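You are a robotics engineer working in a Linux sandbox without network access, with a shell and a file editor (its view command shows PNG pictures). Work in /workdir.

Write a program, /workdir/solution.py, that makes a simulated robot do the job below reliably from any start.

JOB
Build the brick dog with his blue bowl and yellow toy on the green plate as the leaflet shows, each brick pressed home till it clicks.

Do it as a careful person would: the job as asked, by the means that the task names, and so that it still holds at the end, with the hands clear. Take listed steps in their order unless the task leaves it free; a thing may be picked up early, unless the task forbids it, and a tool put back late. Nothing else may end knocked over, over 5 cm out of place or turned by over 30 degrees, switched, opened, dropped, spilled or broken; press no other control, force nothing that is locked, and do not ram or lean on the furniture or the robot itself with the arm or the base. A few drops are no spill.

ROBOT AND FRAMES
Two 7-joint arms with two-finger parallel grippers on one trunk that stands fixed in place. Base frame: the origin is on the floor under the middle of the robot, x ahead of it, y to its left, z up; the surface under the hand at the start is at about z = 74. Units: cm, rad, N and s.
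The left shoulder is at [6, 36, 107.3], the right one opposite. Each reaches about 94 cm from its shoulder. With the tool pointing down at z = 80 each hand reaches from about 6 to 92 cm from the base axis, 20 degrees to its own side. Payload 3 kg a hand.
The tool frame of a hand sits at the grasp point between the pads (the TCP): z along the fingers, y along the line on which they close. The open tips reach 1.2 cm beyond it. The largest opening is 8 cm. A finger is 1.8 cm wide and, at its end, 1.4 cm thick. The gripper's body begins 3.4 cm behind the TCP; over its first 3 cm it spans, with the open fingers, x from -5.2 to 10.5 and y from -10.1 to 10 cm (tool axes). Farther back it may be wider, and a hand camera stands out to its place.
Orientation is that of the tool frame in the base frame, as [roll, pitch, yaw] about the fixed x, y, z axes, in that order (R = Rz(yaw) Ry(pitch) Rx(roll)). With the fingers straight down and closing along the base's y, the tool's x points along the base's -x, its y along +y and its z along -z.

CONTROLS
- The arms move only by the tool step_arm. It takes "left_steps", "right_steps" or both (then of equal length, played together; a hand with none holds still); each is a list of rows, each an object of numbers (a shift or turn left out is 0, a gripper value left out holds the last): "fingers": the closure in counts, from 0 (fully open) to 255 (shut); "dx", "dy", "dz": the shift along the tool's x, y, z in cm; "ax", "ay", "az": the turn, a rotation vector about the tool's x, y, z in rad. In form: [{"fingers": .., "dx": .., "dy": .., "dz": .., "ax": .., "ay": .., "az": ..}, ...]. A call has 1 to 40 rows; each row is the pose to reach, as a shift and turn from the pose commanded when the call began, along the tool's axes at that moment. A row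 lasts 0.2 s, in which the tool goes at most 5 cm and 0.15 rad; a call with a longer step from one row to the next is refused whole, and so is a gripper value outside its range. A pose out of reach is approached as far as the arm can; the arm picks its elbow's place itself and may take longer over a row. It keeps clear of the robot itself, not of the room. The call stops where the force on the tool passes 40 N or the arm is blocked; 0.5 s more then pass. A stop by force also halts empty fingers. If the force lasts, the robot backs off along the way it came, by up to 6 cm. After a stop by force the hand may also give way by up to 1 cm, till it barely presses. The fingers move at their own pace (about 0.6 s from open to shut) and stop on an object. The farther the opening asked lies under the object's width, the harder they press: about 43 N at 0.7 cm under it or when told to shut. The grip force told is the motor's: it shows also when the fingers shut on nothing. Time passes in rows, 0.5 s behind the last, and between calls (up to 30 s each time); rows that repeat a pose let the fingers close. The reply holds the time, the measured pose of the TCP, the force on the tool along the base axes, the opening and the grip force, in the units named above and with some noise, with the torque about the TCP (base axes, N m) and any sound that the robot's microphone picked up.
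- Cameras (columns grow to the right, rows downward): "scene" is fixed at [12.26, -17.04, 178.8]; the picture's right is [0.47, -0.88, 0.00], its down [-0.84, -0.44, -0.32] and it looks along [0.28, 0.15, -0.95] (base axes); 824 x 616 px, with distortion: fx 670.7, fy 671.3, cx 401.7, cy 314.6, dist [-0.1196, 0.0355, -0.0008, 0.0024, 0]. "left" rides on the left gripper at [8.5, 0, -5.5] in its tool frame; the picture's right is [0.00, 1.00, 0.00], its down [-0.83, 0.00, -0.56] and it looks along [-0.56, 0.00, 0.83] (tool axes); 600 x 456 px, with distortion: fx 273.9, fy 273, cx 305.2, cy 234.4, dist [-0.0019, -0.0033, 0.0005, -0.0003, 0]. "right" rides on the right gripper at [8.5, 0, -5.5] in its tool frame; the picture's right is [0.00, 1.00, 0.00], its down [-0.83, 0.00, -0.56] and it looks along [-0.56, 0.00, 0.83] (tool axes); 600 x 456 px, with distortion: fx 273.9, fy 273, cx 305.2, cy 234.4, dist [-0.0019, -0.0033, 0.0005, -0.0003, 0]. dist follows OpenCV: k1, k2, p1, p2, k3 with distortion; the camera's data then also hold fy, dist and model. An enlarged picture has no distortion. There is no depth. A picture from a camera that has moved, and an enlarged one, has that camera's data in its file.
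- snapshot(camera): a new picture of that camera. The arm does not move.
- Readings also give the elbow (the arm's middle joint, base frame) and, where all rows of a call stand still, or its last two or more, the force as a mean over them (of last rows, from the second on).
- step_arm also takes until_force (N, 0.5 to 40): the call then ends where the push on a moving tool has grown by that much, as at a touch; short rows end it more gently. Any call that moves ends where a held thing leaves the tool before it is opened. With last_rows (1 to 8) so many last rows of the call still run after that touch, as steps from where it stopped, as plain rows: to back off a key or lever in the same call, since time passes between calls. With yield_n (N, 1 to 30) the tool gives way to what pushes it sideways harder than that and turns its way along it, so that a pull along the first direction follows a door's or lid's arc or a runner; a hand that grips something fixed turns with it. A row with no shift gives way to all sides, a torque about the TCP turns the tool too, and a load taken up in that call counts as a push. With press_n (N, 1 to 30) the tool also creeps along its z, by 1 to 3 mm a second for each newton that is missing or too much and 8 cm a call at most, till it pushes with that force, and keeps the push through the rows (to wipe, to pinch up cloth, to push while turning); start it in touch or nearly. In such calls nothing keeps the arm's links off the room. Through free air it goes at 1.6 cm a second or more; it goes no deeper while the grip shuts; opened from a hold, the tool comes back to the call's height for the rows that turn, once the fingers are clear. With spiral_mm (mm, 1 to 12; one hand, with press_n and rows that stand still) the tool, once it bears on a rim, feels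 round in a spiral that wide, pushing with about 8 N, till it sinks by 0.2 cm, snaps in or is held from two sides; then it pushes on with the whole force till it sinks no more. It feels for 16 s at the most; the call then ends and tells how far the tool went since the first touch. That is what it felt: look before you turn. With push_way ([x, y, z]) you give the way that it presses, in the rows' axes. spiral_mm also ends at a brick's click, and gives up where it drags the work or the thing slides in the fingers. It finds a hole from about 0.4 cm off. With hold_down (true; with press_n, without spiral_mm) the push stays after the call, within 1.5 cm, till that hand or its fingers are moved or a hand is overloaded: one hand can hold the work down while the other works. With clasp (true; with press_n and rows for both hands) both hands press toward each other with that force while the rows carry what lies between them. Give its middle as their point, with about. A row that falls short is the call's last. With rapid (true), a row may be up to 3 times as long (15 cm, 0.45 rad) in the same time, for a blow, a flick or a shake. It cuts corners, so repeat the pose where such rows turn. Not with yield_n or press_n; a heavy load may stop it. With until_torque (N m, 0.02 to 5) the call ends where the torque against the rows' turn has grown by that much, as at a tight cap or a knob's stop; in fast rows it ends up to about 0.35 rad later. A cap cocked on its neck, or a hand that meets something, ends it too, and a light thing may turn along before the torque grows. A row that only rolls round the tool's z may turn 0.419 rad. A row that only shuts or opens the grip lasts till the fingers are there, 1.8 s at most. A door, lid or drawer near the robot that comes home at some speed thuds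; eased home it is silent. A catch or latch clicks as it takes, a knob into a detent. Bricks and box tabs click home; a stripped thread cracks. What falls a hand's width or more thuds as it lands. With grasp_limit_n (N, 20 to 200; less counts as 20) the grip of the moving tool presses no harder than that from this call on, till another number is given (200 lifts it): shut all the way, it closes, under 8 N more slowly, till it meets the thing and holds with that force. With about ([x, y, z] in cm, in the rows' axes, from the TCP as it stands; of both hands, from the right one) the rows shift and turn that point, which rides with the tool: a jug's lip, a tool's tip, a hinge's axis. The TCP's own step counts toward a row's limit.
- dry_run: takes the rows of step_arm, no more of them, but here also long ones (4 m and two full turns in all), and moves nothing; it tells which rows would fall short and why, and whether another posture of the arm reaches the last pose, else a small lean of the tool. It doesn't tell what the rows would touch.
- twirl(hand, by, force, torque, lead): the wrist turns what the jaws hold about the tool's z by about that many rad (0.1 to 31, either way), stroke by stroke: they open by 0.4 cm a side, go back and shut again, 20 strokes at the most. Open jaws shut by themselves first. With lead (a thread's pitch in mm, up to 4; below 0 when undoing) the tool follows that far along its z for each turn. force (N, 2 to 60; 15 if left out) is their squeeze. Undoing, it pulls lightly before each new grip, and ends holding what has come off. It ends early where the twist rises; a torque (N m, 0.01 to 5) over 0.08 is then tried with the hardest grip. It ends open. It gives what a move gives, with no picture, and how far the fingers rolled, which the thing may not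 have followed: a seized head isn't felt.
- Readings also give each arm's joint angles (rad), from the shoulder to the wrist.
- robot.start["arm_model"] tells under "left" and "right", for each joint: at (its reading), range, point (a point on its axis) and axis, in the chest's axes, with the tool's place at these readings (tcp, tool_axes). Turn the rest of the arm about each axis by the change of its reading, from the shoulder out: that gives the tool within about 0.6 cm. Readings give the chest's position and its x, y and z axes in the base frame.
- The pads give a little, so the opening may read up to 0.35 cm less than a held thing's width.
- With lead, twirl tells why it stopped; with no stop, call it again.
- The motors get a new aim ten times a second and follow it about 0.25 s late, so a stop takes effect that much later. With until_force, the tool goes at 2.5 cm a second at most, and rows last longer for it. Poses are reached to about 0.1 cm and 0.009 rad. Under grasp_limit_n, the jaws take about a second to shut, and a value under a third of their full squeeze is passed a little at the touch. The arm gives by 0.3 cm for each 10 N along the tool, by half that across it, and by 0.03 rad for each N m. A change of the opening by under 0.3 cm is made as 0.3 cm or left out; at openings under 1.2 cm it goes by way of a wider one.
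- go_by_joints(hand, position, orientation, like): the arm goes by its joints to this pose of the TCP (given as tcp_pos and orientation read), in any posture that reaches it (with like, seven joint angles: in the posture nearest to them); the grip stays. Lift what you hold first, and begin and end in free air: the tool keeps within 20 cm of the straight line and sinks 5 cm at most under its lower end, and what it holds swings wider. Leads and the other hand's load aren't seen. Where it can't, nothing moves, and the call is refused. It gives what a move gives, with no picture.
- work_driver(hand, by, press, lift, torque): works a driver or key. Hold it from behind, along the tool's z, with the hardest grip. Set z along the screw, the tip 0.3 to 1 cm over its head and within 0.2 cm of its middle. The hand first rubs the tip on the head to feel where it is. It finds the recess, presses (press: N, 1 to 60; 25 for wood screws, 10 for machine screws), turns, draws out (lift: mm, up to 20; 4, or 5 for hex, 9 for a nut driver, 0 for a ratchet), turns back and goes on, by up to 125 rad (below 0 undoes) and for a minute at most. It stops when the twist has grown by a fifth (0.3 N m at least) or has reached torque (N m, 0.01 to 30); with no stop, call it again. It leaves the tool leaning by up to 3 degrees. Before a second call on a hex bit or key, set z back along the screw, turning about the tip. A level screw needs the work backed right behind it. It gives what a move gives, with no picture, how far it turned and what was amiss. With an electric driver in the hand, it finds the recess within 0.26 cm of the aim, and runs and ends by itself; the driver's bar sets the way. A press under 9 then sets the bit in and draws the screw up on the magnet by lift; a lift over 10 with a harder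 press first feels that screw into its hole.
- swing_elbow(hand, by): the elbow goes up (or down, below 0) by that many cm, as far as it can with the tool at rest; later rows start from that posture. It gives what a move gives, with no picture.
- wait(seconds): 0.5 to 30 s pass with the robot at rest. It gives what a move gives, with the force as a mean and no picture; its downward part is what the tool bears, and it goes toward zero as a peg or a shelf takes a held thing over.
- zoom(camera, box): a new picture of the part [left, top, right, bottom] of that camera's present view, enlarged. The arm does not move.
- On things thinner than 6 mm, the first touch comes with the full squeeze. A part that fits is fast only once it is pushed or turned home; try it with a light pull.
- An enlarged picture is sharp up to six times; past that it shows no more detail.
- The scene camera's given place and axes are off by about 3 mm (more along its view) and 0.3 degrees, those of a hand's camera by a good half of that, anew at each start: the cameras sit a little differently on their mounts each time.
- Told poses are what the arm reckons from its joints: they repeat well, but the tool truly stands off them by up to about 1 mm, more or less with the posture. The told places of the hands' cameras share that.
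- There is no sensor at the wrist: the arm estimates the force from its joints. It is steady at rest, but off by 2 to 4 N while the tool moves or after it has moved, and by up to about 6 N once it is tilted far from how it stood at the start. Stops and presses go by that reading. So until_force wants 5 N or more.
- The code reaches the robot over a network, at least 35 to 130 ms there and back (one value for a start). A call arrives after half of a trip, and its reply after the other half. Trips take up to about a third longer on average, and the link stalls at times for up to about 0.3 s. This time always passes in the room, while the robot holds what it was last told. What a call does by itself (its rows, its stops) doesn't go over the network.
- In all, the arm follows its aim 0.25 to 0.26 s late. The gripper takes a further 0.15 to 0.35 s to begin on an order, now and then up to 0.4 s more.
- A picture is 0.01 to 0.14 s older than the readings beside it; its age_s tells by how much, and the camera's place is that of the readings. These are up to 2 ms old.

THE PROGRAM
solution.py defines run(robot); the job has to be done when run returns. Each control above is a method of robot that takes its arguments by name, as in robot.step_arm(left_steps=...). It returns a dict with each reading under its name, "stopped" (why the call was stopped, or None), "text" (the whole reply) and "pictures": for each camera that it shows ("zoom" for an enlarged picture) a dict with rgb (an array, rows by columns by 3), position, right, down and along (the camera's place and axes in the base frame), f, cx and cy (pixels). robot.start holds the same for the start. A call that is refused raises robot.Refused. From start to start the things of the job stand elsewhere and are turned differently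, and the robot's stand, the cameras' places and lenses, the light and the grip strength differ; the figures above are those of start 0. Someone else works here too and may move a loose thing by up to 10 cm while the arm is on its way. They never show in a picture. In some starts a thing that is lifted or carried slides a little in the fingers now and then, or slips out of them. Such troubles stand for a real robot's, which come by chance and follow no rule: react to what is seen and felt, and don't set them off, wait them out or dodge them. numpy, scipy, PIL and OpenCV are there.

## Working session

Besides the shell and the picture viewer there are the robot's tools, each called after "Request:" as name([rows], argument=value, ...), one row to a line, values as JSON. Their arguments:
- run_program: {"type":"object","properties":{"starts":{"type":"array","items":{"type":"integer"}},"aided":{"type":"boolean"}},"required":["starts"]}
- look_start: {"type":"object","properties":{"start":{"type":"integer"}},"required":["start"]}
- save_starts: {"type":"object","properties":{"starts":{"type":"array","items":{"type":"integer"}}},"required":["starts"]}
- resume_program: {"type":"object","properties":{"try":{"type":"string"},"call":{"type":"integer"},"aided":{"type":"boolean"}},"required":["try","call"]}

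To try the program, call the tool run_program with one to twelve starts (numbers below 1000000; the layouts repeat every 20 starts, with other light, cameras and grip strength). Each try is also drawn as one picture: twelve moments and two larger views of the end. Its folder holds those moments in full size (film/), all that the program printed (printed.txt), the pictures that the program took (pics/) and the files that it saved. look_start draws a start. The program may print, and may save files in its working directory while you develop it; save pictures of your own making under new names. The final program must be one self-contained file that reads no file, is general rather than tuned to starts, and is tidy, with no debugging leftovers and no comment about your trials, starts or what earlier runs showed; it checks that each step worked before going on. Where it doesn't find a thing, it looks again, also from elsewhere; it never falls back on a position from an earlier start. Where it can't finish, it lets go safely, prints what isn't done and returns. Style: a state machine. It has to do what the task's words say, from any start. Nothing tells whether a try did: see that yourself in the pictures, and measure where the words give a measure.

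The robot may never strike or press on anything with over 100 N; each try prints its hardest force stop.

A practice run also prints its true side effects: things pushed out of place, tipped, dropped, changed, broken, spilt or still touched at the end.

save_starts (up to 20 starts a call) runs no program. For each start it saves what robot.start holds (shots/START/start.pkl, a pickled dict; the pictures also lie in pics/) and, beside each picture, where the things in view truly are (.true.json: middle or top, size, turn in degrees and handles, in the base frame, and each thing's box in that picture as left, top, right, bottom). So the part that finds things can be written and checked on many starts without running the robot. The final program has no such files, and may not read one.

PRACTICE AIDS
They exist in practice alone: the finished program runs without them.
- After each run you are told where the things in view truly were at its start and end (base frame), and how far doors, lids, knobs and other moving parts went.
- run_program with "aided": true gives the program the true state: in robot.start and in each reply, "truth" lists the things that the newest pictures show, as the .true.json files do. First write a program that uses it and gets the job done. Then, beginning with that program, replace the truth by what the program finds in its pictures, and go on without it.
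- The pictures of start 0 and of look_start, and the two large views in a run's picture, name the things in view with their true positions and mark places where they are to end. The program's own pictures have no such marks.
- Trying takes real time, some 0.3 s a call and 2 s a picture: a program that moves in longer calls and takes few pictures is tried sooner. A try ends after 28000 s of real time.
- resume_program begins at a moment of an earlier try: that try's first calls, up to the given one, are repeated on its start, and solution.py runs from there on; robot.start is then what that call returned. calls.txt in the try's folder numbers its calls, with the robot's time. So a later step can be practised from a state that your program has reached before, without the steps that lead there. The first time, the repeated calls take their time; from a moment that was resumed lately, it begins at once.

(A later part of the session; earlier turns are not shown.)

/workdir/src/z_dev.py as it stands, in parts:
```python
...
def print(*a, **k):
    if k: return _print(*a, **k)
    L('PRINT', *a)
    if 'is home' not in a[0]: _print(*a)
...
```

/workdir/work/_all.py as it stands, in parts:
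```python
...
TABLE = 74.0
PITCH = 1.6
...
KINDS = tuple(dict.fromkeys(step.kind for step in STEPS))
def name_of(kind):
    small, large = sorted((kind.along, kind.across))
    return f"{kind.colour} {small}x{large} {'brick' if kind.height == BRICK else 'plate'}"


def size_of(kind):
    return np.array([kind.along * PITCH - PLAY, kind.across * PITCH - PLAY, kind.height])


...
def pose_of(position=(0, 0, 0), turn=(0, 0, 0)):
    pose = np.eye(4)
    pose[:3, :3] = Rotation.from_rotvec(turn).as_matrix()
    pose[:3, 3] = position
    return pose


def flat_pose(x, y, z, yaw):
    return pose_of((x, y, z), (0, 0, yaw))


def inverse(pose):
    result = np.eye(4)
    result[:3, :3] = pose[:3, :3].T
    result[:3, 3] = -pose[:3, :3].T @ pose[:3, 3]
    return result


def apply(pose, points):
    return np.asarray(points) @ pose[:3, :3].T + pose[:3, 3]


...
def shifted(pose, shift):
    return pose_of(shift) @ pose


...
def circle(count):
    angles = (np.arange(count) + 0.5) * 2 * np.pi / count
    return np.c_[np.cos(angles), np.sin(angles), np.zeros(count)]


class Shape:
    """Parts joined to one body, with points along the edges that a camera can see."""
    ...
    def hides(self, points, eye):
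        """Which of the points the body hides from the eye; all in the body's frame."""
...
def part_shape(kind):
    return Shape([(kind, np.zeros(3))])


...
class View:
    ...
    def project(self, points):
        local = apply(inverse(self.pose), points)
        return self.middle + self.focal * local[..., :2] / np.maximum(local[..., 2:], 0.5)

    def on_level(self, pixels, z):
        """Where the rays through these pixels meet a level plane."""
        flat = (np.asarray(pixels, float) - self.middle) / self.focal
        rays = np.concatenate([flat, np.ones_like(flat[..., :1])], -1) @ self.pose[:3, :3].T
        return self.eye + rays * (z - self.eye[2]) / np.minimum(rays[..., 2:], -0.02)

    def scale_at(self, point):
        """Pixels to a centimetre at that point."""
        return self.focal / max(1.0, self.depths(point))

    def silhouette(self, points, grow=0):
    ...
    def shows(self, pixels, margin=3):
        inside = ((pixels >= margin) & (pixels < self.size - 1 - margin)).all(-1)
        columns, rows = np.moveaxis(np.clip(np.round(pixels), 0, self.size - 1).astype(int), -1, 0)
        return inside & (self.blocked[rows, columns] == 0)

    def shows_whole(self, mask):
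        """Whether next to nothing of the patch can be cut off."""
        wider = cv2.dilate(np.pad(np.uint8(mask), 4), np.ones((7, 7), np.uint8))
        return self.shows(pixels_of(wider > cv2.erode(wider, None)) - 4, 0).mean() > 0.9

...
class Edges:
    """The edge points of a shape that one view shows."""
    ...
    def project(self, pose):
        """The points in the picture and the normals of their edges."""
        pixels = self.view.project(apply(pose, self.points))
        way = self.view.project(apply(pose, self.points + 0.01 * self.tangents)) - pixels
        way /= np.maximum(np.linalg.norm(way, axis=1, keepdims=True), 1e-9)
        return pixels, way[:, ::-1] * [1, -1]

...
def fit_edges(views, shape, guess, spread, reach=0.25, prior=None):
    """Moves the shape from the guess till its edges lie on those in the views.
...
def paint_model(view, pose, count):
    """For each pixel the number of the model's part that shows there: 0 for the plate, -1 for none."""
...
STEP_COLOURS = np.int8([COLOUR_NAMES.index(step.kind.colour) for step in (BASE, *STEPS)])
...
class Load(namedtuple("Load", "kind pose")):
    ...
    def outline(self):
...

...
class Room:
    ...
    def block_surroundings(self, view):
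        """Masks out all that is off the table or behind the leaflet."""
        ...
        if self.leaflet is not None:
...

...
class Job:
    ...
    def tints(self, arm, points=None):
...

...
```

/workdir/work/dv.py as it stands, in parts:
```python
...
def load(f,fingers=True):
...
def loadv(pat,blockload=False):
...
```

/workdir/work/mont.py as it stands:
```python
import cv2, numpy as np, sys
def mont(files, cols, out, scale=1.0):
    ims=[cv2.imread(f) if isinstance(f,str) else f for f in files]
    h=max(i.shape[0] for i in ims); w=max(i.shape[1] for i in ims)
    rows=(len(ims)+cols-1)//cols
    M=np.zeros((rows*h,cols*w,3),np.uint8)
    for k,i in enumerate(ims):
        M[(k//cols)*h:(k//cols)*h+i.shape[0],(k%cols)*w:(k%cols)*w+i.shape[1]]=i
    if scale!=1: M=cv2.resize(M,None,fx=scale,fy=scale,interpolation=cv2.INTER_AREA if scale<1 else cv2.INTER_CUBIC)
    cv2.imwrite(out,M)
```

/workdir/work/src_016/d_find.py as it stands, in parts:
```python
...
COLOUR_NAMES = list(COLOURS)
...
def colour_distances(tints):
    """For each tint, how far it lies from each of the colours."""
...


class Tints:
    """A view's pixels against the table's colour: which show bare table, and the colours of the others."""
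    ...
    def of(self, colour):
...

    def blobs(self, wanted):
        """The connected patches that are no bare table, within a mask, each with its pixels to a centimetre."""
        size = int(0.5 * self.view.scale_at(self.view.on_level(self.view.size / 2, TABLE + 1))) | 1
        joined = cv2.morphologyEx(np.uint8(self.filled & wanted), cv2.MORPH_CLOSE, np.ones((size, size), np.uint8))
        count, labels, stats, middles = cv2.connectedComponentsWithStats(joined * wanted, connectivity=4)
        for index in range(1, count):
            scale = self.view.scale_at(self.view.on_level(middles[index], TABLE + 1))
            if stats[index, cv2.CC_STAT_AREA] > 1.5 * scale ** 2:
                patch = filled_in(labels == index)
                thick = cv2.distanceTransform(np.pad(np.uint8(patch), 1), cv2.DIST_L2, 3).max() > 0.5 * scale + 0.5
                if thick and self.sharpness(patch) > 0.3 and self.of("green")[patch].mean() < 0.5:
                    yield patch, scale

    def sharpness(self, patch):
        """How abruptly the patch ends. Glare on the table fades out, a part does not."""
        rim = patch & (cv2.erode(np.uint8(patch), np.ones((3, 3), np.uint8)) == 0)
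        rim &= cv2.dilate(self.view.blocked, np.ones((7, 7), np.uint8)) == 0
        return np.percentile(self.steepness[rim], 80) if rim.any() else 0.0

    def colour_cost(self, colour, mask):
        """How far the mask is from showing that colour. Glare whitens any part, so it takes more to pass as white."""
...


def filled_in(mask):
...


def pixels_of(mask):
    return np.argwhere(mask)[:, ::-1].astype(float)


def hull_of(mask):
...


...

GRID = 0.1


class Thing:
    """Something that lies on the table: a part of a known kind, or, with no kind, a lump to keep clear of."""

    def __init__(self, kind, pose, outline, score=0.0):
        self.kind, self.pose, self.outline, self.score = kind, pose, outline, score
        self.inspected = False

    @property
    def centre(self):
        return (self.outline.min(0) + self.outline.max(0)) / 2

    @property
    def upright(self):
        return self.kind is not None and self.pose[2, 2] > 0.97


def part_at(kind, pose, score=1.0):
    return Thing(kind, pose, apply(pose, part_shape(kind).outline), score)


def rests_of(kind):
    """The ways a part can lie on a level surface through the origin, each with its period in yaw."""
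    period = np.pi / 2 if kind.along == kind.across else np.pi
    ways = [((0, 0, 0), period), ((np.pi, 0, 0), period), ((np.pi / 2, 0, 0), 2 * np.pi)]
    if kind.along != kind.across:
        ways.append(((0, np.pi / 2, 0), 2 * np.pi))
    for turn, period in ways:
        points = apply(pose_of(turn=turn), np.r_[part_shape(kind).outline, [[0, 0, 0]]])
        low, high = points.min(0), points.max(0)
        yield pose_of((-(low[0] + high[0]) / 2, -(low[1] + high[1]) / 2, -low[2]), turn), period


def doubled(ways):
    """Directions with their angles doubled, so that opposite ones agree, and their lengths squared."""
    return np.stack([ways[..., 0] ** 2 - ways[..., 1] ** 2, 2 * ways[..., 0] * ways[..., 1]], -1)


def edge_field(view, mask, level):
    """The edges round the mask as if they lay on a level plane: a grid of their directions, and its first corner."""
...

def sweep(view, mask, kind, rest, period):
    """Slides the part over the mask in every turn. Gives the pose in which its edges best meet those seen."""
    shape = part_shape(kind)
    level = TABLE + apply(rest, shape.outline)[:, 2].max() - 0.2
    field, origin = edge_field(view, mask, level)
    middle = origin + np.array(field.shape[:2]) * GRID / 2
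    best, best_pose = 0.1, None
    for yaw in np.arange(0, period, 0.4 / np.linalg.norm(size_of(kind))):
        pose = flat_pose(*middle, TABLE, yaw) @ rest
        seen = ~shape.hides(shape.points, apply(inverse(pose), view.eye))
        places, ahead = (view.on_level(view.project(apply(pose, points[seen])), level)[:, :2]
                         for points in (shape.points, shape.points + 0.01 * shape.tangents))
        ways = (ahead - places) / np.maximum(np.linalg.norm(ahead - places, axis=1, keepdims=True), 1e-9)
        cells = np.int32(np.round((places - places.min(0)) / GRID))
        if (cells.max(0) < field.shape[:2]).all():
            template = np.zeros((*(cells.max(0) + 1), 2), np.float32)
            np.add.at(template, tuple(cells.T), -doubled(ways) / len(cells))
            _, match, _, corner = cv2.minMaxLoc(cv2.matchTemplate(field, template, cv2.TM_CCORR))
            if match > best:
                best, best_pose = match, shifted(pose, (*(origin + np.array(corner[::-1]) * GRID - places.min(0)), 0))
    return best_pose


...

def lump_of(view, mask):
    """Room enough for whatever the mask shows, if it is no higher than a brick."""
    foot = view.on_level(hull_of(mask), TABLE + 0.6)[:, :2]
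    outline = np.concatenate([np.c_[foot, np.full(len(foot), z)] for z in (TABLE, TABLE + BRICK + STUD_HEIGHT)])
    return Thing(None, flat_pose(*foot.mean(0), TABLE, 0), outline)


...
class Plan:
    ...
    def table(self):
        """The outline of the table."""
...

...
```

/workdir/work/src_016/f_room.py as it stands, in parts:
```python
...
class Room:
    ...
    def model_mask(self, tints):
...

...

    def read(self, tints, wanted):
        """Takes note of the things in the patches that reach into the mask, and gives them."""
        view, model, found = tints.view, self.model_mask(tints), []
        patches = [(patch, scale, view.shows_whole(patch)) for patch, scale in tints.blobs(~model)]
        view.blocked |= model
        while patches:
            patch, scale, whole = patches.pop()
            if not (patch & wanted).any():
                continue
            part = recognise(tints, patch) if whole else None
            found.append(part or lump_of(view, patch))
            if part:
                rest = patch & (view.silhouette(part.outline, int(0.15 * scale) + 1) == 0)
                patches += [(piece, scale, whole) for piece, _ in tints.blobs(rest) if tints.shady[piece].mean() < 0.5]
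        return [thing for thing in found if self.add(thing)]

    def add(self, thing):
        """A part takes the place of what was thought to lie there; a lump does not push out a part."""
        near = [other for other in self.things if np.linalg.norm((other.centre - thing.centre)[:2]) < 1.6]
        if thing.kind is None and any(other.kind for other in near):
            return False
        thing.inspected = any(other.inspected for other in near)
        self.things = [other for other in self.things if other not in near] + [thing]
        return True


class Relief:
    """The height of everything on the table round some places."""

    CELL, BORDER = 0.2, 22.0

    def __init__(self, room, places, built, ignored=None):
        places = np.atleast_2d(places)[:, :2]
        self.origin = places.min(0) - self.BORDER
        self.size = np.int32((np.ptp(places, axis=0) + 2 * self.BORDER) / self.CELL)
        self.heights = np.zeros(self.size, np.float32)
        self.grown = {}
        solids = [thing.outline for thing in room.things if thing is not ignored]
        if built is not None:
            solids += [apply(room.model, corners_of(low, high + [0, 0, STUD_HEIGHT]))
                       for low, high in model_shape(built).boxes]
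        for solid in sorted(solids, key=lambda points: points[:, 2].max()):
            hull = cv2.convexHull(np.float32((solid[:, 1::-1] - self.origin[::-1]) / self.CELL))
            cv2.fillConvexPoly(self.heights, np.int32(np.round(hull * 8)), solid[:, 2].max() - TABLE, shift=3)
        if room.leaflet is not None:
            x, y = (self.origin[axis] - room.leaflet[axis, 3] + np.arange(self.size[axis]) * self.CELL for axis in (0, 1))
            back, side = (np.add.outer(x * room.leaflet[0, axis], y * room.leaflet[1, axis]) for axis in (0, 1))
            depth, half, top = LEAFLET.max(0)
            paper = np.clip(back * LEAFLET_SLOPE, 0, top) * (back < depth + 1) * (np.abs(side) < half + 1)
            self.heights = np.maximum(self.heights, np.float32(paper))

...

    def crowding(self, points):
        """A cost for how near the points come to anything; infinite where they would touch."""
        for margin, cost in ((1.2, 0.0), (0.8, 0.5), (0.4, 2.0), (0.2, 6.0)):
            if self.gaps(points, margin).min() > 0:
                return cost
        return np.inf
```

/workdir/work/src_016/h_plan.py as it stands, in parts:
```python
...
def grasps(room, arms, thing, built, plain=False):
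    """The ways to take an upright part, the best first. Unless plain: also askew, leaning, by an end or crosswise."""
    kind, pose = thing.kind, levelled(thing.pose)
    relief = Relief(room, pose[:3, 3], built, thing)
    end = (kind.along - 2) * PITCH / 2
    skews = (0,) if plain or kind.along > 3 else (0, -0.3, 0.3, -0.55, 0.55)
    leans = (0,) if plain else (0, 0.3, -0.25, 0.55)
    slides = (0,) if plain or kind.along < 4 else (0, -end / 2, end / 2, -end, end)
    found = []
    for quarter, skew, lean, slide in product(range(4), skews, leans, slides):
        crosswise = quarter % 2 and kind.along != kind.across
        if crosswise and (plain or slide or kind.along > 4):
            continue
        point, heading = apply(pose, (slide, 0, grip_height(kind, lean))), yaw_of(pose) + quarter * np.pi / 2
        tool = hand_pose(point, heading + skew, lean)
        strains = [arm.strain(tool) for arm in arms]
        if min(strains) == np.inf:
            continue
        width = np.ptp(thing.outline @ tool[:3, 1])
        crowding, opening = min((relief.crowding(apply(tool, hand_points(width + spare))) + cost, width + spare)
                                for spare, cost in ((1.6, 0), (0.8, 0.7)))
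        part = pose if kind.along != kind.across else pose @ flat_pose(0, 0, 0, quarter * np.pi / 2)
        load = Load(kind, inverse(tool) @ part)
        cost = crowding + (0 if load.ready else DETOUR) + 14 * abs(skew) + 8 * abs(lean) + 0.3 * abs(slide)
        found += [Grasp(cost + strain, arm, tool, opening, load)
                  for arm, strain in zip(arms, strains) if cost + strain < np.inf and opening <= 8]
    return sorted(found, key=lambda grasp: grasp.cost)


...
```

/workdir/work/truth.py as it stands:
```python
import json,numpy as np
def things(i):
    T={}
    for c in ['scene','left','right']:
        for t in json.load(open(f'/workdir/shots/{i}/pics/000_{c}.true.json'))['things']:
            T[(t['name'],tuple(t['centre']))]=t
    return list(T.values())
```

```bash
cd /workdir && grep -h -A3 "left the tool" runs/01[46]_start*/log.txt | cut -c1-190 | head -70; cat work/x5.py | head -60
```

```text
 288.4     r 12 rows -> [ 46.09 -17.61  84.97] h-2 err mm[-11.8  66.6  45.4] mrad[  -3   -4 -613] F [-1.1, -1.0, 1.7] o 0.0  stopped in row 7 (right hand): the held thing left the tool; the 
 288.4 SEARCH 6 brown 2x4 brick
 290.4     r 7 rows -> [ 47.51 -11.01  92.  ] h33 err mm[ 0.1  0.7 -0.3] mrad[2 0 0] F [-0.2, -2.3, 2.1] o 0.0    
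 290.4     pic v102_6_SEARCH
--
 425.1     r 14 rows -> [ 40.85 -25.29  89.06] h40 err mm[-254.2  323.2   96.4] mrad[ -7  -9 204] F [-0.2, 4.5, -0.7] o 0.0  stopped in row 3 (right hand): the held thing left the tool; the 
 425.1 SEARCH 14 black 1x2 plate
 427.0     r 7 rows -> [39.86 15.81 92.  ] h28 err mm[-0.3  0.3  0.1] mrad[2 2 0] F [-0.5, 1.0, -1.0] o 0.0    
 427.0     pic v163_14_SEARCH
--
 321.8     r 13 rows -> [60.65 -7.31 86.53] h6 err mm[ 106.  -192.7   72.6] mrad[  -1    1 -154] F [0.6, 0.1, 0.4] o 0.0  stopped in row 6 (right hand): the held thing left the tool; the com
 321.8 SEARCH 10 red 2x2 plate
 323.8     r 7 rows -> [ 52.2  -27.63  92.  ] h15 err mm[ 0.3 -0.   0.2] mrad[ 0 -2  0] F [-0.6, -0.7, -1.7] o 0.0    
 323.8     pic v123_10_SEARCH
--
 103.0     r 12 rows -> [ 50.12 -33.71  82.44] h6 err mm[ 75.8 149.3  24.9] mrad[  -3    0 -230] F [0.1, 1.1, -0.3] o 0.0  stopped in row 7 (right hand): the held thing left the tool; the co
 103.0 PRINT The part has left the fingers.
 103.0 SEARCH 2 yellow 2x2 brick
 105.1     r 7 rows -> [ 41.12 -19.59  92.  ] h19 err mm[ 0.3 -0.8  0.1] mrad[ 2  0 -2] F [-1.1, 0.4, -1.0] o 0.0    
--
 348.1     r 4 rows -> [31.57  6.19 79.34] h99 err mm[ 0.5 -0.2 -0.5] mrad[-1  0  1] F [0.8, -0.2, -2.9] o 0.0  stopped in row 4 (right hand): the held thing left the tool; the commanded pos
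 348.1     pic v118_9_GRASP_z
 348.1 PRINT The part has left the fingers.
 348.1 SEARCH 9 black 2x2 plate
--
 394.9     r 6 rows -> [ 44.99 -30.86  86.45] h6 err mm[-11.6 -25.6  17.4] mrad[ 3 -4 -5] F [0.3, 0.4, 0.1] o 0.0  stopped in row 5 (right hand): the held thing left the tool; the commanded 
 394.9 PRINT The part has left the fingers.
 394.9 SEARCH 10 red 2x2 plate
 396.6     r 5 rows -> [ 46.4  -33.29  92.  ] h6 err mm[ 0.9 -0.1 -0.5] mrad[-3  1  0] F [-0.4, 0.0, -0.1] o 0.0    
--
 187.1     r 10 rows -> [ 40.02 -19.18  84.01] h80 err mm[ 72.3 -86.5  46.6] mrad[ 0 -2 95] F [-1.5, -1.4, -1.5] o 0.0  stopped in row 6 (right hand): the held thing left the tool; the comma
 187.1 PRINT The part has left the fingers.
 187.1 SEARCH 5 brown 2x8 plate
 189.1     r 7 rows -> [ 47.27 -27.83  92.  ] h75 err mm[ 0.2 -0.3  0. ] mrad[0 0 0] F [-1.1, 0.9, -1.7] o 0.0    
--
  47.5     l 4 rows -> [ 40.96 -14.03  79.57] h162 err mm[0.1 0.4 0.2] mrad[-1 -6 -3] F [-0.9, -0.6, -0.6] o 2.07  stopped in row 4 (left hand): the held thing left the tool; the commanded p
  49.1     l 5 rows -> [ 40.96 -14.03  77.57] h162 err mm[ 0.4  0.8 -8.4] mrad[-1 -6 -3] F [-1.0, -0.6, -0.5] o 0.0 click stopped in row 5 (left hand): the force on the tool changed by as mu
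  49.1 PRINT The part has left the fingers.
  49.1 SEARCH 0 white 2x2 brick
--
 490.8     l 11 rows -> [55.79 -0.89 91.43] h-99 err mm[ 67.  -13.2  40.7] mrad[   4    3 -129] F [0.3, -0.3, 0.6] o 0.0  stopped in row 9 (left hand): the held thing left the tool; the comm
 490.8 PRINT The part has left the fingers.
 490.8 SEARCH 16 black 1x2 brick
 492.4     l 5 rows -> [55.59  5.93 92.  ] h-92 err mm[-0.4 -0.3  0.6] mrad[0 0 0] F [0.7, -0.1, 0.5] o 0.0    
def run(robot):
    job=restore(robot); arm=job.arm; out=open("probe.txt","w",buffering=1)
    job.sight(); z0=job.seated()[2,3]
    offs=[(.13,0),(-.13,0),(0,.13),(0,-.13),(.14,.14),(-.14,.14),(.14,-.14),(-.14,-.14)]
    for rad,lev in ((.12,.3),(.17,.3),(.17,.2)):
      print("radius",rad,"level",lev,file=out)
      for dx,dy in offs:
        s=job.seated(); dz=s[2,3]-z0; s=raised(s,-dz); g=moved(s,(dx,dy,0,0,0,0))
        arm.go(raised(g,.7),.2)
        arm.play([raised(g,h) for h in (.5,lev,lev)],pushing=True)
        o1=offset(s,arm.tool)*10
        ring=[shifted(raised(g,lev),rad*k) for k in circle(8)]
        arm.play(ring+ring[:1]+[raised(g,lev)]*2,pushing=True)
        o=offset(s,arm.tool)*10;F=arm.reply[arm.side+"_wrist_force"][2];hd=arm.reply.get("heard") or ""
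        arm.play([raised(g,.55)],pushing=True)
        arm.go(raised(s,1.1),.3)
        job.sight()
        print("%5.2f %5.2f [%5.2f %5.2f] h%5.2f -> [%5.2f %5.2f] h%5.2f F%5.1f"%(dx,dy,o1[0],o1[1],-o1[2],o[0],o[1],-o[2],F),hd,"moved",np.round(offset(s,job.seated())[:3]*10,1),file=out)
    print("done")
```

```bash
cd /workdir && cat work/dv.py work/t15.py work/mkx.py work/st.py work/lg.sh work/sh.py; nproc
```

```text
import glob,pickle,sys
_src=''.join(open(f).read() for f in sorted(glob.glob('/workdir/src/[a-y]_*.py')))
open('/workdir/work/_all.py','w').write(_src)
exec(compile(_src,'/workdir/work/_all.py','exec'),globals())
from mont import mont
np.set_printoptions(precision=3,suppress=True,linewidth=160)
def toolpose(r,h):
    T=np.eye(4);T[:3,:3]=Rotation.from_euler('xyz',r[h+'_orientation']).as_matrix();T[:3,3]=r[h+'_tcp_pos'];return T
def load(f,fingers=True):
    p,r=pickle.load(open(f,'rb')); v=View(p,camera_pose(p))
    h=min(('left','right'),key=lambda h:np.linalg.norm(np.array(r[h+'_tcp_pos'])-v.eye))
    v.tool=toolpose(r,h); v.hand=h; v.opening=r[h+'_opening']
    if fingers:
        for b in finger_boxes(v.opening): v.block(apply(v.tool,b))
    return v
def draw(v,items,k=1,gamma=0.7,blocked=True):
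    im=(255*(v.rgb[...,::-1]/255.)**gamma).astype(np.uint8)
    im=cv2.resize(im,None,fx=k,fy=k,interpolation=cv2.INTER_CUBIC)
    if blocked:
        cs,_=cv2.findContours(cv2.resize(v.blocked,None,fx=k,fy=k,interpolation=cv2.INTER_NEAREST),cv2.RETR_LIST,cv2.CHAIN_APPROX_NONE); cv2.drawContours(im,cs,-1,(255,0,255),1)
    for shape,pose in items:
        e=Edges(v,shape,pose,most=4000)
        if not len(e.points): continue
        px,_=e.project(pose); ag=e.agreement(pose)
        for p,a in zip(px,ag): cv2.circle(im,tuple(np.round(((p+.5)*k-.5)*8).astype(int)),8,(0,int(255*min(1,a*1.5)),int(255*min(1,2-2*a))),-1,cv2.LINE_AA,3)
    return im
def kindof(t): return t and Kind(*t)
def loadv(pat,blockload=False):
    f=sorted(glob.glob('/workdir/runs/'+pat+'*.pkl'))[0]
    d=pickle.load(open(f,'rb')); rgb=cv2.imread(f[:-4]+'.png')[...,::-1]; T=d['told']
    v=View(dict(rgb=rgb,f=d['f'],cx=d['middle'][0],cy=d['middle'][1],right=T[:3,0],down=T[:3,1],along=T[:3,2],position=T[:3,3]),T@d['correction'])
    v.tool=d['tool'];v.d=d;v.name=f.split('/')[-2][4:]+' '+f.split('/')[-1][:-4]
    for b in finger_boxes(d['opening']): v.block(apply(v.tool,b))
    v.load=d['load'] and Load(Kind(*d['load'][0]),d['load'][1])
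    R=v.room=Room();R.table,R.leaflet,R.model,R.built=d['table'],d['leaflet'],d['model'],d['built']
    R.things=[Thing(kindof(k),p,o) for k,p,o in d['things']]
    if blockload and v.load: v.block(apply(v.tool@v.load.pose,part_shape(v.load.kind).outline),int(0.15*v.scale_at(v.tool[:3,3]))+1)
    return v
def show(pats,cols=3,scale=1,over=True,gamma=.6,out='m0.png'):
    ims=[]
    for p in pats:
        v=loadv(p);items=[]
        if over and v.load: items.append((part_shape(v.load.kind),v.tool@v.load.pose))
        im=draw(v,items,gamma=gamma,blocked=False);cv2.putText(im,v.name,(4,16),0,.55,(0,255,255),1,cv2.LINE_AA);ims.append(im)
    mont(ims,cols,'/workdir/work/'+out,scale)
from dv import *
from truth import things
import sys
def tk(t):
    n=t['name']; s=sorted(t['size'][:2]); return (n.split()[0],round(s[0]/1.6),round(s[1]/1.6),t['size'][2]>1.5)
def kk(k): return (k.colour,min(k.along,k.across),max(k.along,k.across),k.height>1)
bad=[];n=0;sc_=[]
runs=sys.argv[1:] or ['010_start1','010_start7','010_start12']
for run in runs:
  T=[t for t in things(int(run.split('start')[1])%20) if t['size'][2]<3 and t['size'][0]<15]
  for f in sorted(glob.glob(f'/workdir/runs/{run}/v*.pkl')):
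    if not any(s in f for s in ('APPROACH','SEARCH','SURVEY_z')): continue
    if int(f.split('/')[-1][1:4])>235: continue
    v=loadv(run+'/'+f.split('/')[-1][:4],True); R=v.room
    if R.model is None: continue
    R.block_surroundings(v); t=Tints(v,v.d['tint']); R.things=[]
    if '_z' not in f: continue
    for th in R.read(t,np.ones(t.filled.shape,bool)):
        m=v.silhouette(th.outline)>0
        if th.kind is None and not v.shows_whole(m): continue
        near=[q for q in T if np.hypot(*(np.array(q['centre'][:2])-th.centre[:2]))<1.2]; n+=1
        if th.kind: sc_.append(th.score)
        if th.kind is None or not th.upright or near and tk(near[0])!=kk(th.kind):
            print(v.name,th.kind and name_of(th.kind),'%.2f'%th.score,th.upright,th.centre[:2].round(0),near and near[0]['name'],'sc %.0f'%v.scale_at(th.centre))
            x,y=v.project(th.centre).astype(int); r=int(4*v.scale_at(th.centre))
            im=cv2.getRectSubPix(draw(v,[]),(2*r,2*r),(int(x),int(y))); im=cv2.resize(im,(200,200)); cv2.putText(im,v.name[5:15],(2,12),0,.45,(0,255,255)); bad.append(im)
print(n,len(bad),np.percentile(sc_,[0,5,50]))
if bad: mont(bad,8,'m0.png',1)
# mkx.py experiment.py run/vNNN[:quarter] ...   -> solution.py = sources + dev + embedded states + experiment
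import sys,glob,pickle,base64,zlib,subprocess
subprocess.run(['/workdir/build.sh'])
states=[pickle.load(open(sorted(glob.glob('/workdir/runs/'+p+'*.pkl'))[0],'rb')) for p in sys.argv[2:]]
def plain(x):
    import numpy as np
    if isinstance(x,np.ndarray): return ('__a',x.tolist(),str(x.dtype))
    if isinstance(x,np.generic): return x.item()
    if isinstance(x,dict): return {k:plain(v) for k,v in x.items()}
    if isinstance(x,(list,tuple)): return type(x)(plain(v) for v in x) if type(x) in (list,tuple) else tuple(plain(v) for v in x)
    return x
blob=base64.b64encode(zlib.compress(pickle.dumps(plain(states)))).decode()
open('/workdir/solution.py','a').write(f'''
import base64 as _b64, zlib as _zl
def _unplain(x):
    if isinstance(x,tuple) and len(x)==3 and isinstance(x[0],str) and x[0]=='__a': return np.array(x[1],x[2])
    if isinstance(x,dict): return {{k:_unplain(v) for k,v in x.items()}}
    if isinstance(x,(list,tuple)): return type(x)(_unplain(v) for v in x)
    return x
_STATES=_unplain(_pk.loads(_zl.decompress(_b64.b64decode("{blob}"))))
def restore(robot):
    robot.start["pictures"] = {{s: robot.snapshot(camera=s)["pictures"][s] for s in SHOULDERS}}
    job=Job(robot); _S["job"]=job; _S["state"]="X"
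    d=min(_STATES,key=lambda d:np.linalg.norm(d["tool"][:3,3]-robot.start[d["side"]+"_tcp_pos"]))
    arm=job.arm=[a for a in job.arms if a.side==d["side"]][0]
    arm.mount=inverse(d["tool"])@d["told"]
    for a in job.arms: a.table_tint=d["tint"]
    arm.load=d["load"] and Load(Kind(*d["load"][0]),d["load"][1])
    R=job.room; R.table,R.leaflet,R.model,R.built=d["table"],d["leaflet"],d["model"],d["built"]
    R.things=[Thing(k and Kind(*k),p,o) for k,p,o in d["things"]]
    job.quarter=d["quarter"]
    return job
'''+open(sys.argv[1]).read())
subprocess.run(['python','-m','py_compile','/workdir/solution.py'])
import sys,re,glob,collections
for d in sorted(glob.glob('/workdir/runs/%s_start*'%sys.argv[1])):
    L=open(d+'/log.txt').read().split('\n')
    c=collections.Counter(m.group(1) for l in L for m in [re.match(r' *[\d.]+ ([A-Z_]+) \d',l)] if m)
    print(d.split('/')[-1],' '.join('%s%d'%(k[:4],v) for k,v in c.items()))
    st=''
    for i,l in enumerate(L):
        m=re.match(r' *[\d.]+ ([A-Z_]+ \d.*)',l)
        if m: st=m.group(1)
        if 'FALSE' in l or ' pop' in l or 'thud' in l or 'falls short' in l or 'TUMBLED' in l or 'Traceback' in l or (m and st.startswith(('RESEAT','SEARCH','GIVE'))):
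            l=re.sub(r'mrad\[.*?\]','',l); l=re.sub(r'; the commanded pose.*got','',l)
            print('   ',i+1,st[:22],'|',' '.join(l.split())[:200] if not m else '')
#!/bin/bash
# lg.sh run_start from,to [exclude]
sed -n "$2p" /workdir/runs/$1/log.txt | grep -v "${3:-mount\|found\|pic}" | sed 's/; the commanded pose.*got//; s/stopped in row/stop/; s/(the readings.*//; s/ rows ->//; s/err mm//; s/mrad//' | tr -s ' ' | cut -c1-${4:-135}
# usage: sh.py cols scale run:n,n,n ...
from dv import *
pats=[f'{a.split(":")[0]}/v{int(n):03d}_' for a in sys.argv[3:] for n in a.split(':')[1].split(',')]
show(pats,int(sys.argv[1]),float(sys.argv[2]))
2
```

```bash
cd /workdir/work && time python t15.py 016_start10 016_start13 016_start5 016_start9 014_start17 2>&1 | tail -30
```

```text
start13 v010_0_SURVEY_z black 1x2 brick 0.61 False [47. 14.] [] sc 32
346 1 [0.607 0.733 0.882]
real	2m38.146s
user	2m36.259s
sys	0m1.118s
```

```bash
cd /workdir && cp -r src work/src_023 && python - <<'EOF'
import re
def sub(path, old, new, count=1):
    s=open(path).read()
    assert s.count(old)>=1, (path, old[:60])
    open(path,'w').write(s.replace(old,new,count))
open('work/ed.py','w').write('''def sub(path, old, new):
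    path='/workdir/src/'+path; s=open(path).read()
    assert s.count(old)==1, (path, s.count(old), old[:70])
    open(path,'w').write(s.replace(old,new))
def between(path, first, last, new):
    """replace from the start of `first` up to (not including) `last`"""
    path='/workdir/src/'+path; s=open(path).read()
    assert s.count(first)==1, (path, s.count(first), first)
    i=s.index(first); j=len(s) if last is None else s.index(last,i+1)
    open(path,'w').write(s[:i]+new+s[j:])
''')
EOF
cd work && python - <<'EOF'
from ed import *
between('d_find.py','    def blobs(self, wanted):','    def sharpness','''    def blobs(self, wanted, least=1.5):
        """The thick patches of so many cm^2 within a mask that are no bare table, each with its pixels to a cm."""
        size = int(0.5 * self.view.scale_at(self.view.on_level(self.view.size / 2, TABLE + 1))) | 1
        joined = cv2.morphologyEx(np.uint8(self.filled & wanted), cv2.MORPH_CLOSE, np.ones((size, size), np.uint8))
        for rough, scale in self._patches(joined * wanted, least):
            for patch, scale in self._patches(thick_part(filled_in(rough), 0.4 * least ** 0.5 * scale + 0.5), least):
                if self.sharpness(patch) > 0.3 and self.of("green")[patch].mean() < 0.5:
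                    yield patch, scale

    def _patches(self, mask, least):
        count, labels, stats, middles = cv2.connectedComponentsWithStats(np.uint8(mask), connectivity=4)
        for index in range(1, count):
            scale = self.view.scale_at(self.view.on_level(middles[index], TABLE + 1))
            if stats[index, cv2.CC_STAT_AREA] > least * scale ** 2:
                yield labels == index, scale

''')
sub('d_find.py','''def pixels_of(mask):''','''def thick_part(mask, radius):
    """The mask without what is too thin for a disc of that radius."""
    core = distance_transform_edt(np.pad(mask, 1))[1:-1, 1:-1] > radius
    return mask & (distance_transform_edt(~core) < 2 * radius) if core.any() else core


def pixels_of(mask):''')
between('d_find.py','class Thing:','def doubled','''class Thing:
    """Something that lies about: a part of a known kind, or, with no kind, a lump to keep clear of."""

    def __init__(self, kind, pose, outline, score=0.0):
        self.kind, self.pose, self.outline, self.score = kind, pose, outline, score
        self.inspected = False

    @property
    def centre(self):
        return (self.outline.min(0) + self.outline.max(0)) / 2

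    @property
    def upright(self):
        """Whether it is a part that stands on the table with its studs up."""
        return self.kind is not None and self.pose[2, 2] > 0.997 and self.pose[2, 3] < TABLE + 0.45


def part_at(kind, pose, score=1.0):
    return Thing(kind, pose, apply(pose, part_shape(kind).outline), score)


def rests_of(kind, step=np.pi / 2):
    """The part's tilts about each of its axes in such steps, upright first, each set on the level through the origin."""
    angles = np.arange(step, np.pi - 0.01, step)
    turns = [pose_of(), pose_of(turn=(np.pi, 0, 0))] + [pose_of(turn=(angle, 0, 0)) for angle in angles]
    if kind.along != kind.across:
        turns += [pose_of(turn=(0, angle, 0)) for angle in angles]
    turns += [pose_of(turn=(np.pi / 2, 0, 0)) @ flat_pose(0, 0, 0, angle)
              for angle in angles[angles < (np.pi / 4 if kind.along == kind.across else np.pi / 2 - 0.01)]]
    for turn in turns:
        points = apply(turn, np.r_[part_shape(kind).outline, [[0, 0, 0]]])
        low, high = points.min(0), points.max(0)
        yield shifted(turn, (-(low[0] + high[0]) / 2, -(low[1] + high[1]) / 2, -low[2]))


''')
between('d_find.py','def sweep(','def lump_of','''def sweep(view, mask, kind, rest, floor=TABLE):
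    """Slides the part over the mask in every turn. Gives how well its edges meet those seen at best, and its pose."""
    shape = part_shape(kind)
    level = floor + apply(rest, shape.outline)[:, 2].max() - 0.2
    field, origin = edge_field(view, mask, level)
    middle = origin + np.array(field.shape[:2]) * GRID / 2
    period = 2 * np.pi if abs(rest[2, 2]) < 0.999 else np.pi / 2 if kind.along == kind.across else np.pi
    best, best_pose = 0.1, None
    for yaw in np.arange(0, period, 0.4 / np.linalg.norm(size_of(kind))):
        pose = flat_pose(*middle, floor, yaw) @ rest
        seen = ~shape.hides(shape.points, apply(inverse(pose), view.eye))
        places, ahead = (view.on_level(view.project(apply(pose, points[seen])), level)[:, :2]
                         for points in (shape.points, shape.points + 0.01 * shape.tangents))
        ways = (ahead - places) / np.maximum(np.linalg.norm(ahead - places, axis=1, keepdims=True), 1e-9)
        cells = np.int32(np.round((places - places.min(0)) / GRID))
        if (cells.max(0) < field.shape[:2]).all():
            template = np.zeros((*(cells.max(0) + 1), 2), np.float32)
            np.add.at(template, tuple(cells.T), -doubled(ways) / len(cells))
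            _, match, _, corner = cv2.minMaxLoc(cv2.matchTemplate(field, template, cv2.TM_CCORR))
            if match > best:
                best, best_pose = match, shifted(pose, (*(origin + np.array(corner[::-1]) * GRID - places.min(0)), 0))
    return best, best_pose


def appraise(tints, mask, kind, pose, whole=True):
    """The part in that pose, with a score for its edges, its colour and how much of the mask it covers."""
    view, part = tints.view, part_at(kind, pose, 0.0)
    edges = Edges(view, part_shape(kind), pose)
    if len(edges.points) > 20 and view.shows(view.project(part.outline)).mean() > (0.6 if whole else 0.8):
        own = (view.silhouette(part.outline) > 0) & (view.blocked == 0)
        around = view.silhouette(part.outline, int(PITCH * edges.scale)) > 0
        agreement, studs = edges.agreement(pose), edges.sort != Shape.BOX
        if pose[2, 2] > 0.7 and studs.any():
            plain = min(agreement[~studs].mean(), agreement[studs].mean() + 0.2)
        else:
            plain = agreement.mean() - 0.1
        alike = (mask & ~own & tints.of(kind.colour) & ~tints.shady).sum()
        spill = (1 if whole else 3) * alike + 0.3 * (mask & around & ~own).sum()
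        covered = (own.sum() - 0.5 * (own & ~mask).sum()) / (own.sum() + spill)
        part.score = 0.7 * plain + 0.3 * covered - tints.colour_cost(kind.colour, own)
    return part


def best_of(parts, least):
    return max((part for part in parts if part.score > least), key=lambda part: part.score, default=None)


def recognise(tints, mask, whole):
    """The part on the table that best explains the mask or a piece of it, or None. Unless whole, the mask is cut off."""
    view = tints.view
    scale = view.scale_at(view.on_level(hull_of(mask).mean(0), TABLE + 1))
    areas = (colour_distances(tints.tints[mask]) < 0.3).sum(0) / scale ** 2
    kinds = [kind for kind in KINDS if areas[COLOUR_NAMES.index(kind.colour)] > 0.25 * kind.along * kind.across]
    parts = []
    for rests in (slice(0, 1), slice(1, None)):
        for kind in kinds:
            for rest in list(rests_of(kind))[rests]:
                _, guess = sweep(view, mask, kind, rest)
                if guess is not None:
                    upward = np.abs(guess[2, :3])
                    spread = np.r_[0.4 - 0.3 * upward, 0.004 + 0.15 * upward]
                    parts.append(appraise(tints, mask, kind, fit_edges([view], part_shape(kind), guess, spread, 0.15).pose, whole))
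        if best_of(parts, SURE) or not whole:
            break
    return best_of(parts, LIKELY if whole else SURE)


def recognise_fallen(tints, mask, kind, floors):
    """The part of that kind, lying anyhow at about one of these heights, that best explains the mask, or None."""
    view = tints.view
    guesses = [sweep(view, mask, kind, rest, floor) for floor in floors for rest in rests_of(kind, np.pi / 10)]
    parts = []
    for _, pose in sorted(guesses, key=lambda guess: -guess[0])[:10]:
        if pose is not None:
            for reach in (0.2, 0.1):
                pose = fit_edges([view], part_shape(kind), pose, np.repeat((0.6, 0.15), 3), reach).pose
            parts.append(appraise(tints, mask, kind, pose))
    return best_of(parts, LIKELY)


''')
sub('d_find.py','GRID = 0.1\n','GRID = 0.1\n# The scores from which a part counts as recognised, and as surely so.\nLIKELY, SURE = 0.5, 0.62\n')
between('f_room.py','    def read(self, tints, wanted):','    def add(self','''    def read(self, tints, wanted):
        """Takes note of the things on the table in the patches that reach into the mask, and gives them."""
        view, model, found = tints.view, self.model_mask(tints), []
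        patches = [(patch, scale, view.shows_whole(patch)) for patch, scale in tints.blobs(~model)]
        blocked, view.blocked = view.blocked, view.blocked | model
        while patches:
            patch, scale, whole = patches.pop()
            if not (patch & wanted).any():
                continue
            part = recognise(tints, patch, whole)
            found.append(part or lump_of(view, patch))
            if part:
                rest = patch & (view.silhouette(part.outline, int(0.15 * scale) + 1) == 0)
                patches += [(piece, scale, whole) for piece, _ in tints.blobs(rest) if tints.shady[piece].mean() < 0.5]
        view.blocked = blocked
        return [thing for thing in found if self.add(thing)]

    def fallen(self, tints, kind, wanted, ignored=()):
        """The part of that kind that lies anyhow, on the model or off it, where it reaches into the mask; or None."""
        view, colour = tints.view, COLOUR_NAMES.index(kind.colour)
        owners, misses = paint_model(view, self.model, self.built), colour_distances(tints.tints)
        to_model = np.take_along_axis(misses, np.intp(STEP_COLOURS[owners])[..., None], -1)[..., 0]
        foreign = (misses[..., colour] < 0.35) & ((owners < 0) | (misses[..., colour] + 0.03 < to_model))
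        for thing in self.things:
            if thing.upright and thing.score > SURE and thing not in ignored:
                foreign &= view.silhouette(thing.outline, 2) == 0
        relief = Relief(self, view.eye, self.built, [*ignored, *(thing for thing in self.things if thing.kind is None)])
        parts = [recognise_fallen(tints, patch, kind, relief.floors(view.eye, view.on_level(pixels_of(patch).mean(0), TABLE)))
                 for patch, _ in tints.blobs(foreign, 1.0) if (patch & wanted).any()]
        return best_of(filter(None, parts), LIKELY)

''')
sub('f_room.py','def __init__(self, room, places, built, ignored=None):','def __init__(self, room, places, built, ignored=()):')
sub('f_room.py','if thing is not ignored]','if thing not in ignored]')
sub('f_room.py','''    def crowding(self, points):''','''    def floors(self, eye, spot):
        """The heights that a part can lie on if it shows in front of that spot of the table."""
        ray = np.linspace(spot, eye, 150)
        gaps = self.gaps(ray, 0.2)
        seen = np.arange(len(ray)) > np.flatnonzero(gaps < 0).max(initial=-1)
        levels = (ray[:, 2] - gaps)[seen & (gaps < 2.2)]
        return [levels[np.round(levels / 1.5) == band].mean() for band in np.unique(np.round(levels / 1.5))]

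    def crowding(self, points):''')
sub('h_plan.py','built, thing)\n    end','built, [thing])\n    end')
EOF
time python t15.py 016_start10 016_start13 016_start5 016_start9 014_start17 2>&1 | tail -30
```

```text
start10 v093_6_APPROACH_z black 1x2 plate 0.79 True [45. 14.] black two-by-two building plate sc 37
start13 v010_0_SURVEY_z black 1x2 brick 0.61 False [47. 14.] [] sc 32
start5 v014_0_SURVEY_z brown 1x2 brick 0.67 True [47. 24.] brown two-by-two brick sc 32
start9 v006_0_SURVEY_z brown 1x2 brick 0.69 True [68. -8.] brown two-by-two brick sc 17
start17 v049_1_APPROACH_z black 1x2 plate 0.62 True [27. -7.] black two-by-two building plate sc 49
407 5 [0.607 0.701 0.877]
real	3m26.924s
user	3m26.989s
sys	0m0.960s
```

```bash
cd /workdir/work && python - <<'EOF'
from ed import *
sub('d_find.py','''    if len(edges.points) > 20 and view.shows(view.project(part.outline)).mean() > (0.6 if whole else 0.8):
''','''    if whole or not any(other.colour == kind.colour and other.along > kind.along for other in KINDS):
        shown = view.shows(view.project(part.outline)).mean() > 0.6
    else:
        shown = view.shows(view.project(part.outline[:, None] + 0.7 * circle(4))).mean() > 0.97
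    if len(edges.points) > 20 and shown:
''')
EOF
cat > t28.py <<'EOF'
from dv import *
import sys,time
for p in sys.argv[1:]:
    v=loadv(p,True); R=v.room; R.block_surroundings(v); t=Tints(v,v.d['tint']); R.things=[]; t0=time.time()
    print(v.name,[(th.kind and name_of(th.kind),round(th.score,2),th.upright,th.centre[:2].round(0)) for th in R.read(t,np.ones(t.filled.shape,bool))],'%.1fs'%(time.time()-t0))
EOF
python t28.py 016_start10/v093 016_start13/v010 016_start5/v014 016_start9/v006 014_start17/v049; grep -n "SEARCH\|lump\|red 2x2" ../runs/016_start10/log.txt | sed -n 1,40p | cut -c1-110; ls ../runs/016_start10 | grep SEARCH_z.png | head
```

```text
start10 v093_6_APPROACH_z [(None, 0.0, False, array([54.,  5.])), (None, 0.0, False, array([45., 14.])), ('brown 2x4 brick', np.float64(0.93), np.True_, array([47.,  6.]))] 1.1s
start13 v010_0_SURVEY_z [(None, 0.0, False, array([54.,  5.])), (None, 0.0, False, array([49., 22.])), ('black 1x2 brick', np.float64(0.61), np.False_, array([47., 14.])), (None, 0.0, False, array([41., 16.]))] 1.7s
start5 v014_0_SURVEY_z [('black 1x2 plate', np.float64(0.69), np.True_, array([63., 14.])), ('brown 1x2 brick', np.float64(0.82), np.True_, array([54., 22.])), ('beige 2x3 brick', np.float64(0.91), np.True_, array([53., 16.])), ('orange 2x2 plate', np.float64(0.7), np.True_, array([47., 24.]))] 1.3s
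start9 v006_0_SURVEY_z [(None, 0.0, False, array([69., -7.])), ('brown 1x2 brick', np.float64(0.87), np.True_, array([66.,  9.])), (None, 0.0, False, array([57., 12.])), (None, 0.0, False, array([44., -0.]))] 1.2s
start17 v049_1_APPROACH_z [(None, 0.0, False, array([33., -5.])), (None, 0.0, False, array([28., -7.])), ('white 2x2 brick', np.float64(0.71), np.True_, array([29., -1.]))] 0.7s
40:  11.3     + lump [ 3.57 11.62] [50.00 -24.77 74.00 y0.0] 0.00  
51:  11.3     + lump [5.24 3.41] [66.77 17.62 74.00 y0.0] 0.00  
69:  27.3     things Counter({'white 2x2 brick': 3, 'yellow 2x2 brick': 1, 'blue 2x2 brick': 1, 'beige 2x3 bri
75:  31.1     + lump [ 4.54 16.13] [30.08 -6.37 74.00 y0.0] 0.00  
166:  76.7     + lump [3.26 2.34] [30.75 -8.94 74.00 y0.0] 0.00  
232: 111.9     + lump [6.65 8.91] [38.68 -13.96 74.00 y0.0] 0.00  
234: 111.9 SEARCH 3 blue 2x2 brick
236: 113.9     pic v062_3_SEARCH
237: 113.9     pic v063_3_SEARCH_z
246: 121.7     + lump [6.64 8.96] [38.41 -13.06 74.00 y0.0] 0.00  
248: 121.7 SEARCH 3 blue 2x2 brick
250: 123.8     pic v066_3_SEARCH
251: 123.8     pic v067_3_SEARCH_z
258: 130.2     + lump [ 4.08 11.16] [29.88 -8.25 74.00 y0.0] 0.00  
604: 333.0 CHOOSE 10 red 2x2 plate
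605: 333.0 SEARCH 10 red 2x2 plate
607: 335.0     pic v130_10_SEARCH
610: 342.1     pic v131_10_SEARCH
611: 342.1     pic v132_10_SEARCH_z
613: 342.1 SEARCH 10 red 2x2 plate
615: 344.8     pic v133_10_SEARCH
618: 351.5     pic v134_10_SEARCH
619: 351.5     pic v135_10_SEARCH_z
620: 351.5     + lump [ 4.24 18.61] [30.01 -9.18 74.00 y0.0] 0.00  
621: 351.5 SEARCH 10 red 2x2 plate
623: 353.3     pic v136_10_SEARCH
624: 353.3     pic v137_10_SEARCH_z
627: 355.5     pic v138_10_SEARCH
628: 355.5     pic v139_10_SEARCH_z
629: 355.5     + lump [ 4.3  26.61] [29.77 -8.35 74.00 y0.0] 0.00  
630: 355.5 SEARCH 10 red 2x2 plate
632: 357.3     pic v140_10_SEARCH
633: 357.3     pic v141_10_SEARCH_z
636: 359.5     pic v142_10_SEARCH
637: 359.5     pic v143_10_SEARCH_z
638: 359.5     + lump [ 4.32 37.83] [29.54 -7.33 74.00 y0.0] 0.00  
639: 359.5 SEARCH 10 red 2x2 plate
641: 361.4     pic v144_10_SEARCH
642: 361.4     pic v145_10_SEARCH_z
646: 369.1     pic v146_10_SEARCH
v063_3_SEARCH_z.png
v067_3_SEARCH_z.png
v132_10_SEARCH_z.png
v135_10_SEARCH_z.png
v137_10_SEARCH_z.png
v139_10_SEARCH_z.png
v141_10_SEARCH_z.png
v143_10_SEARCH_z.png
v145_10_SEARCH_z.png
v147_10_SEARCH_z.png
```

```bash
cd /workdir/work && python t28.py 016_start10/v{063,067,132,135,137,139,141,143,145,147} 016_start13/v010 | sed 's/np.float64//g; s/array//g; s/np\.//g'; grep -c "" ../runs/016_start13/log.txt; grep -n "SEARCH" ../runs/016_start13/log.txt | head -5; python sh.py 3 0.6 016_start13:10 016_start10:63,67
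```

```text
start10 v063_3_SEARCH_z [(None, 0.0, False, ([ 41., -18.])), ('blue 2x2 brick', (0.94), True_, ([ 38., -13.]))] 0.2s
start10 v067_3_SEARCH_z [(None, 0.0, False, ([ 41., -18.])), ('blue 2x2 brick', (0.93), True_, ([ 38., -13.]))] 0.2s
start10 v132_10_SEARCH_z [('brown 2x2 brick', (0.9), True_, ([67., 18.]))] 0.7s
start10 v135_10_SEARCH_z [('red 2x2 plate', (0.86), True_, ([ 30., -10.]))] 0.4s
start10 v137_10_SEARCH_z [('black 1x2 plate', (0.84), True_, ([60., 22.])), (None, 0.0, False, ([67., 18.])), (None, 0.0, False, ([62., 13.]))] 0.7s
start10 v139_10_SEARCH_z [('red 2x2 plate', (0.82), True_, ([ 30., -10.]))] 0.3s
start10 v141_10_SEARCH_z [('black 1x2 plate', (0.84), True_, ([60., 22.])), (None, 0.0, False, ([67., 18.])), (None, 0.0, False, ([62., 13.]))] 0.7s
start10 v143_10_SEARCH_z [(None, 0.0, False, ([37., 19.])), ('red 2x2 plate', (0.76), True_, ([ 30., -10.]))] 0.5s
start10 v145_10_SEARCH_z [('black 1x2 plate', (0.85), True_, ([60., 22.])), (None, 0.0, False, ([67., 18.]))] 0.6s
start10 v147_10_SEARCH_z [('red 2x2 plate', (0.81), True_, ([ 30., -10.]))] 0.3s
start13 v010_0_SURVEY_z [(None, 0.0, False, ([54.,  5.])), (None, 0.0, False, ([49., 22.])), ('black 1x2 brick', (0.61), False_, ([47., 14.])), (None, 0.0, False, ([41., 16.]))] 1.8s
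1152
213: 120.9 SEARCH 3 blue 2x2 brick
215: 122.9     pic v057_3_SEARCH
216: 122.9     pic v058_3_SEARCH_z
228: 126.2 SEARCH 3 blue 2x2 brick
230: 128.4     pic v061_3_SEARCH
```

View /workdir/work/m0.png

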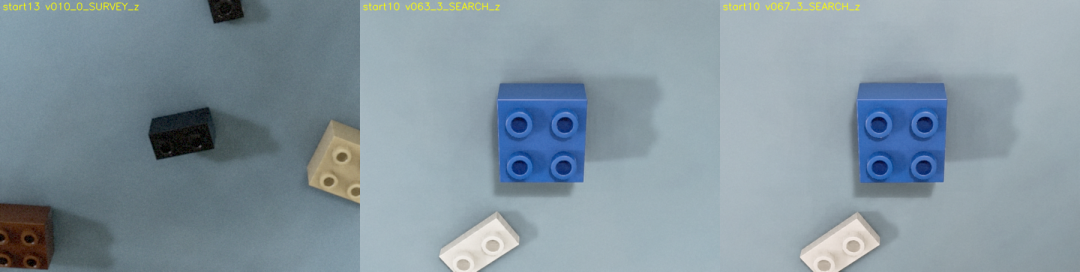

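```bash
cd /workdir/work && python - <<'EOF'
import pickle,numpy as np
s=pickle.load(open('/workdir/shots/0/start.pkl','rb'))
for side in ('left','right'):
    m=s['arm_model'][side]
    J=m['joints'] if isinstance(m,dict) and 'joints' in m else m
    print(side,[ (np.round(j['range'],2).tolist()) for j in J] if isinstance(J,list) else J)
EOF
```

```text
left {'at': [0.20455, 0.35238, 0.11467, 1.81724, -0.04747, 0.97512, 0.33982], 'range': [[-2.86234, 2.86234], [-1.72788, 1.72788], [-2.86234, 2.86234], [0.10472, 3.03687], [-2.86234, 2.86234], [-0.57596, 3.12414], [-3.64774, 2.07694]], 'point': [[6.0, 36.0, 0.0], [6.0, 36.0, 0.0], [16.68, 33.78, 29.66], [24.02, 31.3, 26.83], [58.48, 19.56, 12.09], [58.48, 19.56, 12.09], [66.78, 16.63, 1.39]], 'axis': [[0.0, 0.0, -1.0], [0.2032, 0.9791, 0.0], [-0.3379, 0.0701, -0.9386], [0.307, 0.9509, -0.0395], [-0.7804, 0.2753, 0.5614], [0.3325, 0.9431, -0.0003], [0.0004, 0.0001, 1.0]], 'slides': [False, False, False, False, False, False, False], 'tcp': [66.77, 16.63, -8.61], 'tool_axes': [[-1.0, -0.0008, 0.0004], [-0.0008, 1.0, -0.0001], [-0.0004, -0.0001, -1.0]]}
right {'at': [-0.05829, -0.10158, 0.01728, 2.29493, 0.00209, 0.94859, -0.04259], 'range': [[-2.86234, 2.86234], [-1.72788, 1.72788], [-2.86234, 2.86234], [0.10472, 3.03687], [-2.86234, 2.86234], [-0.57596, 3.12414], [-3.64774, 2.07694]], 'point': [[6.0, -36.0, 0.0], [6.0, -36.0, 0.0], [2.8, -35.81, 31.44], [11.0, -36.15, 32.27], [46.98, -37.65, 16.59], [46.98, -37.65, 16.59], [55.76, -38.02, 5.88]], 'axis': [[0.0, 0.0, 1.0], [0.0582, 0.9983, 0.0], [-0.1013, 0.0059, 0.9948], [0.041, 0.9992, -0.0018], [0.8117, -0.0343, -0.5831], [0.0422, 0.9991, -0.0001], [-0.0003, -0.0001, -1.0]], 'slides': [False, False, False, False, False, False, False], 'tcp': [55.76, -38.02, -4.12], 'tool_axes':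 [[-1.0, -0.0004, 0.0003], [-0.0004, 1.0, -0.0001], [-0.0003, -0.0001, -1.0]]}
```

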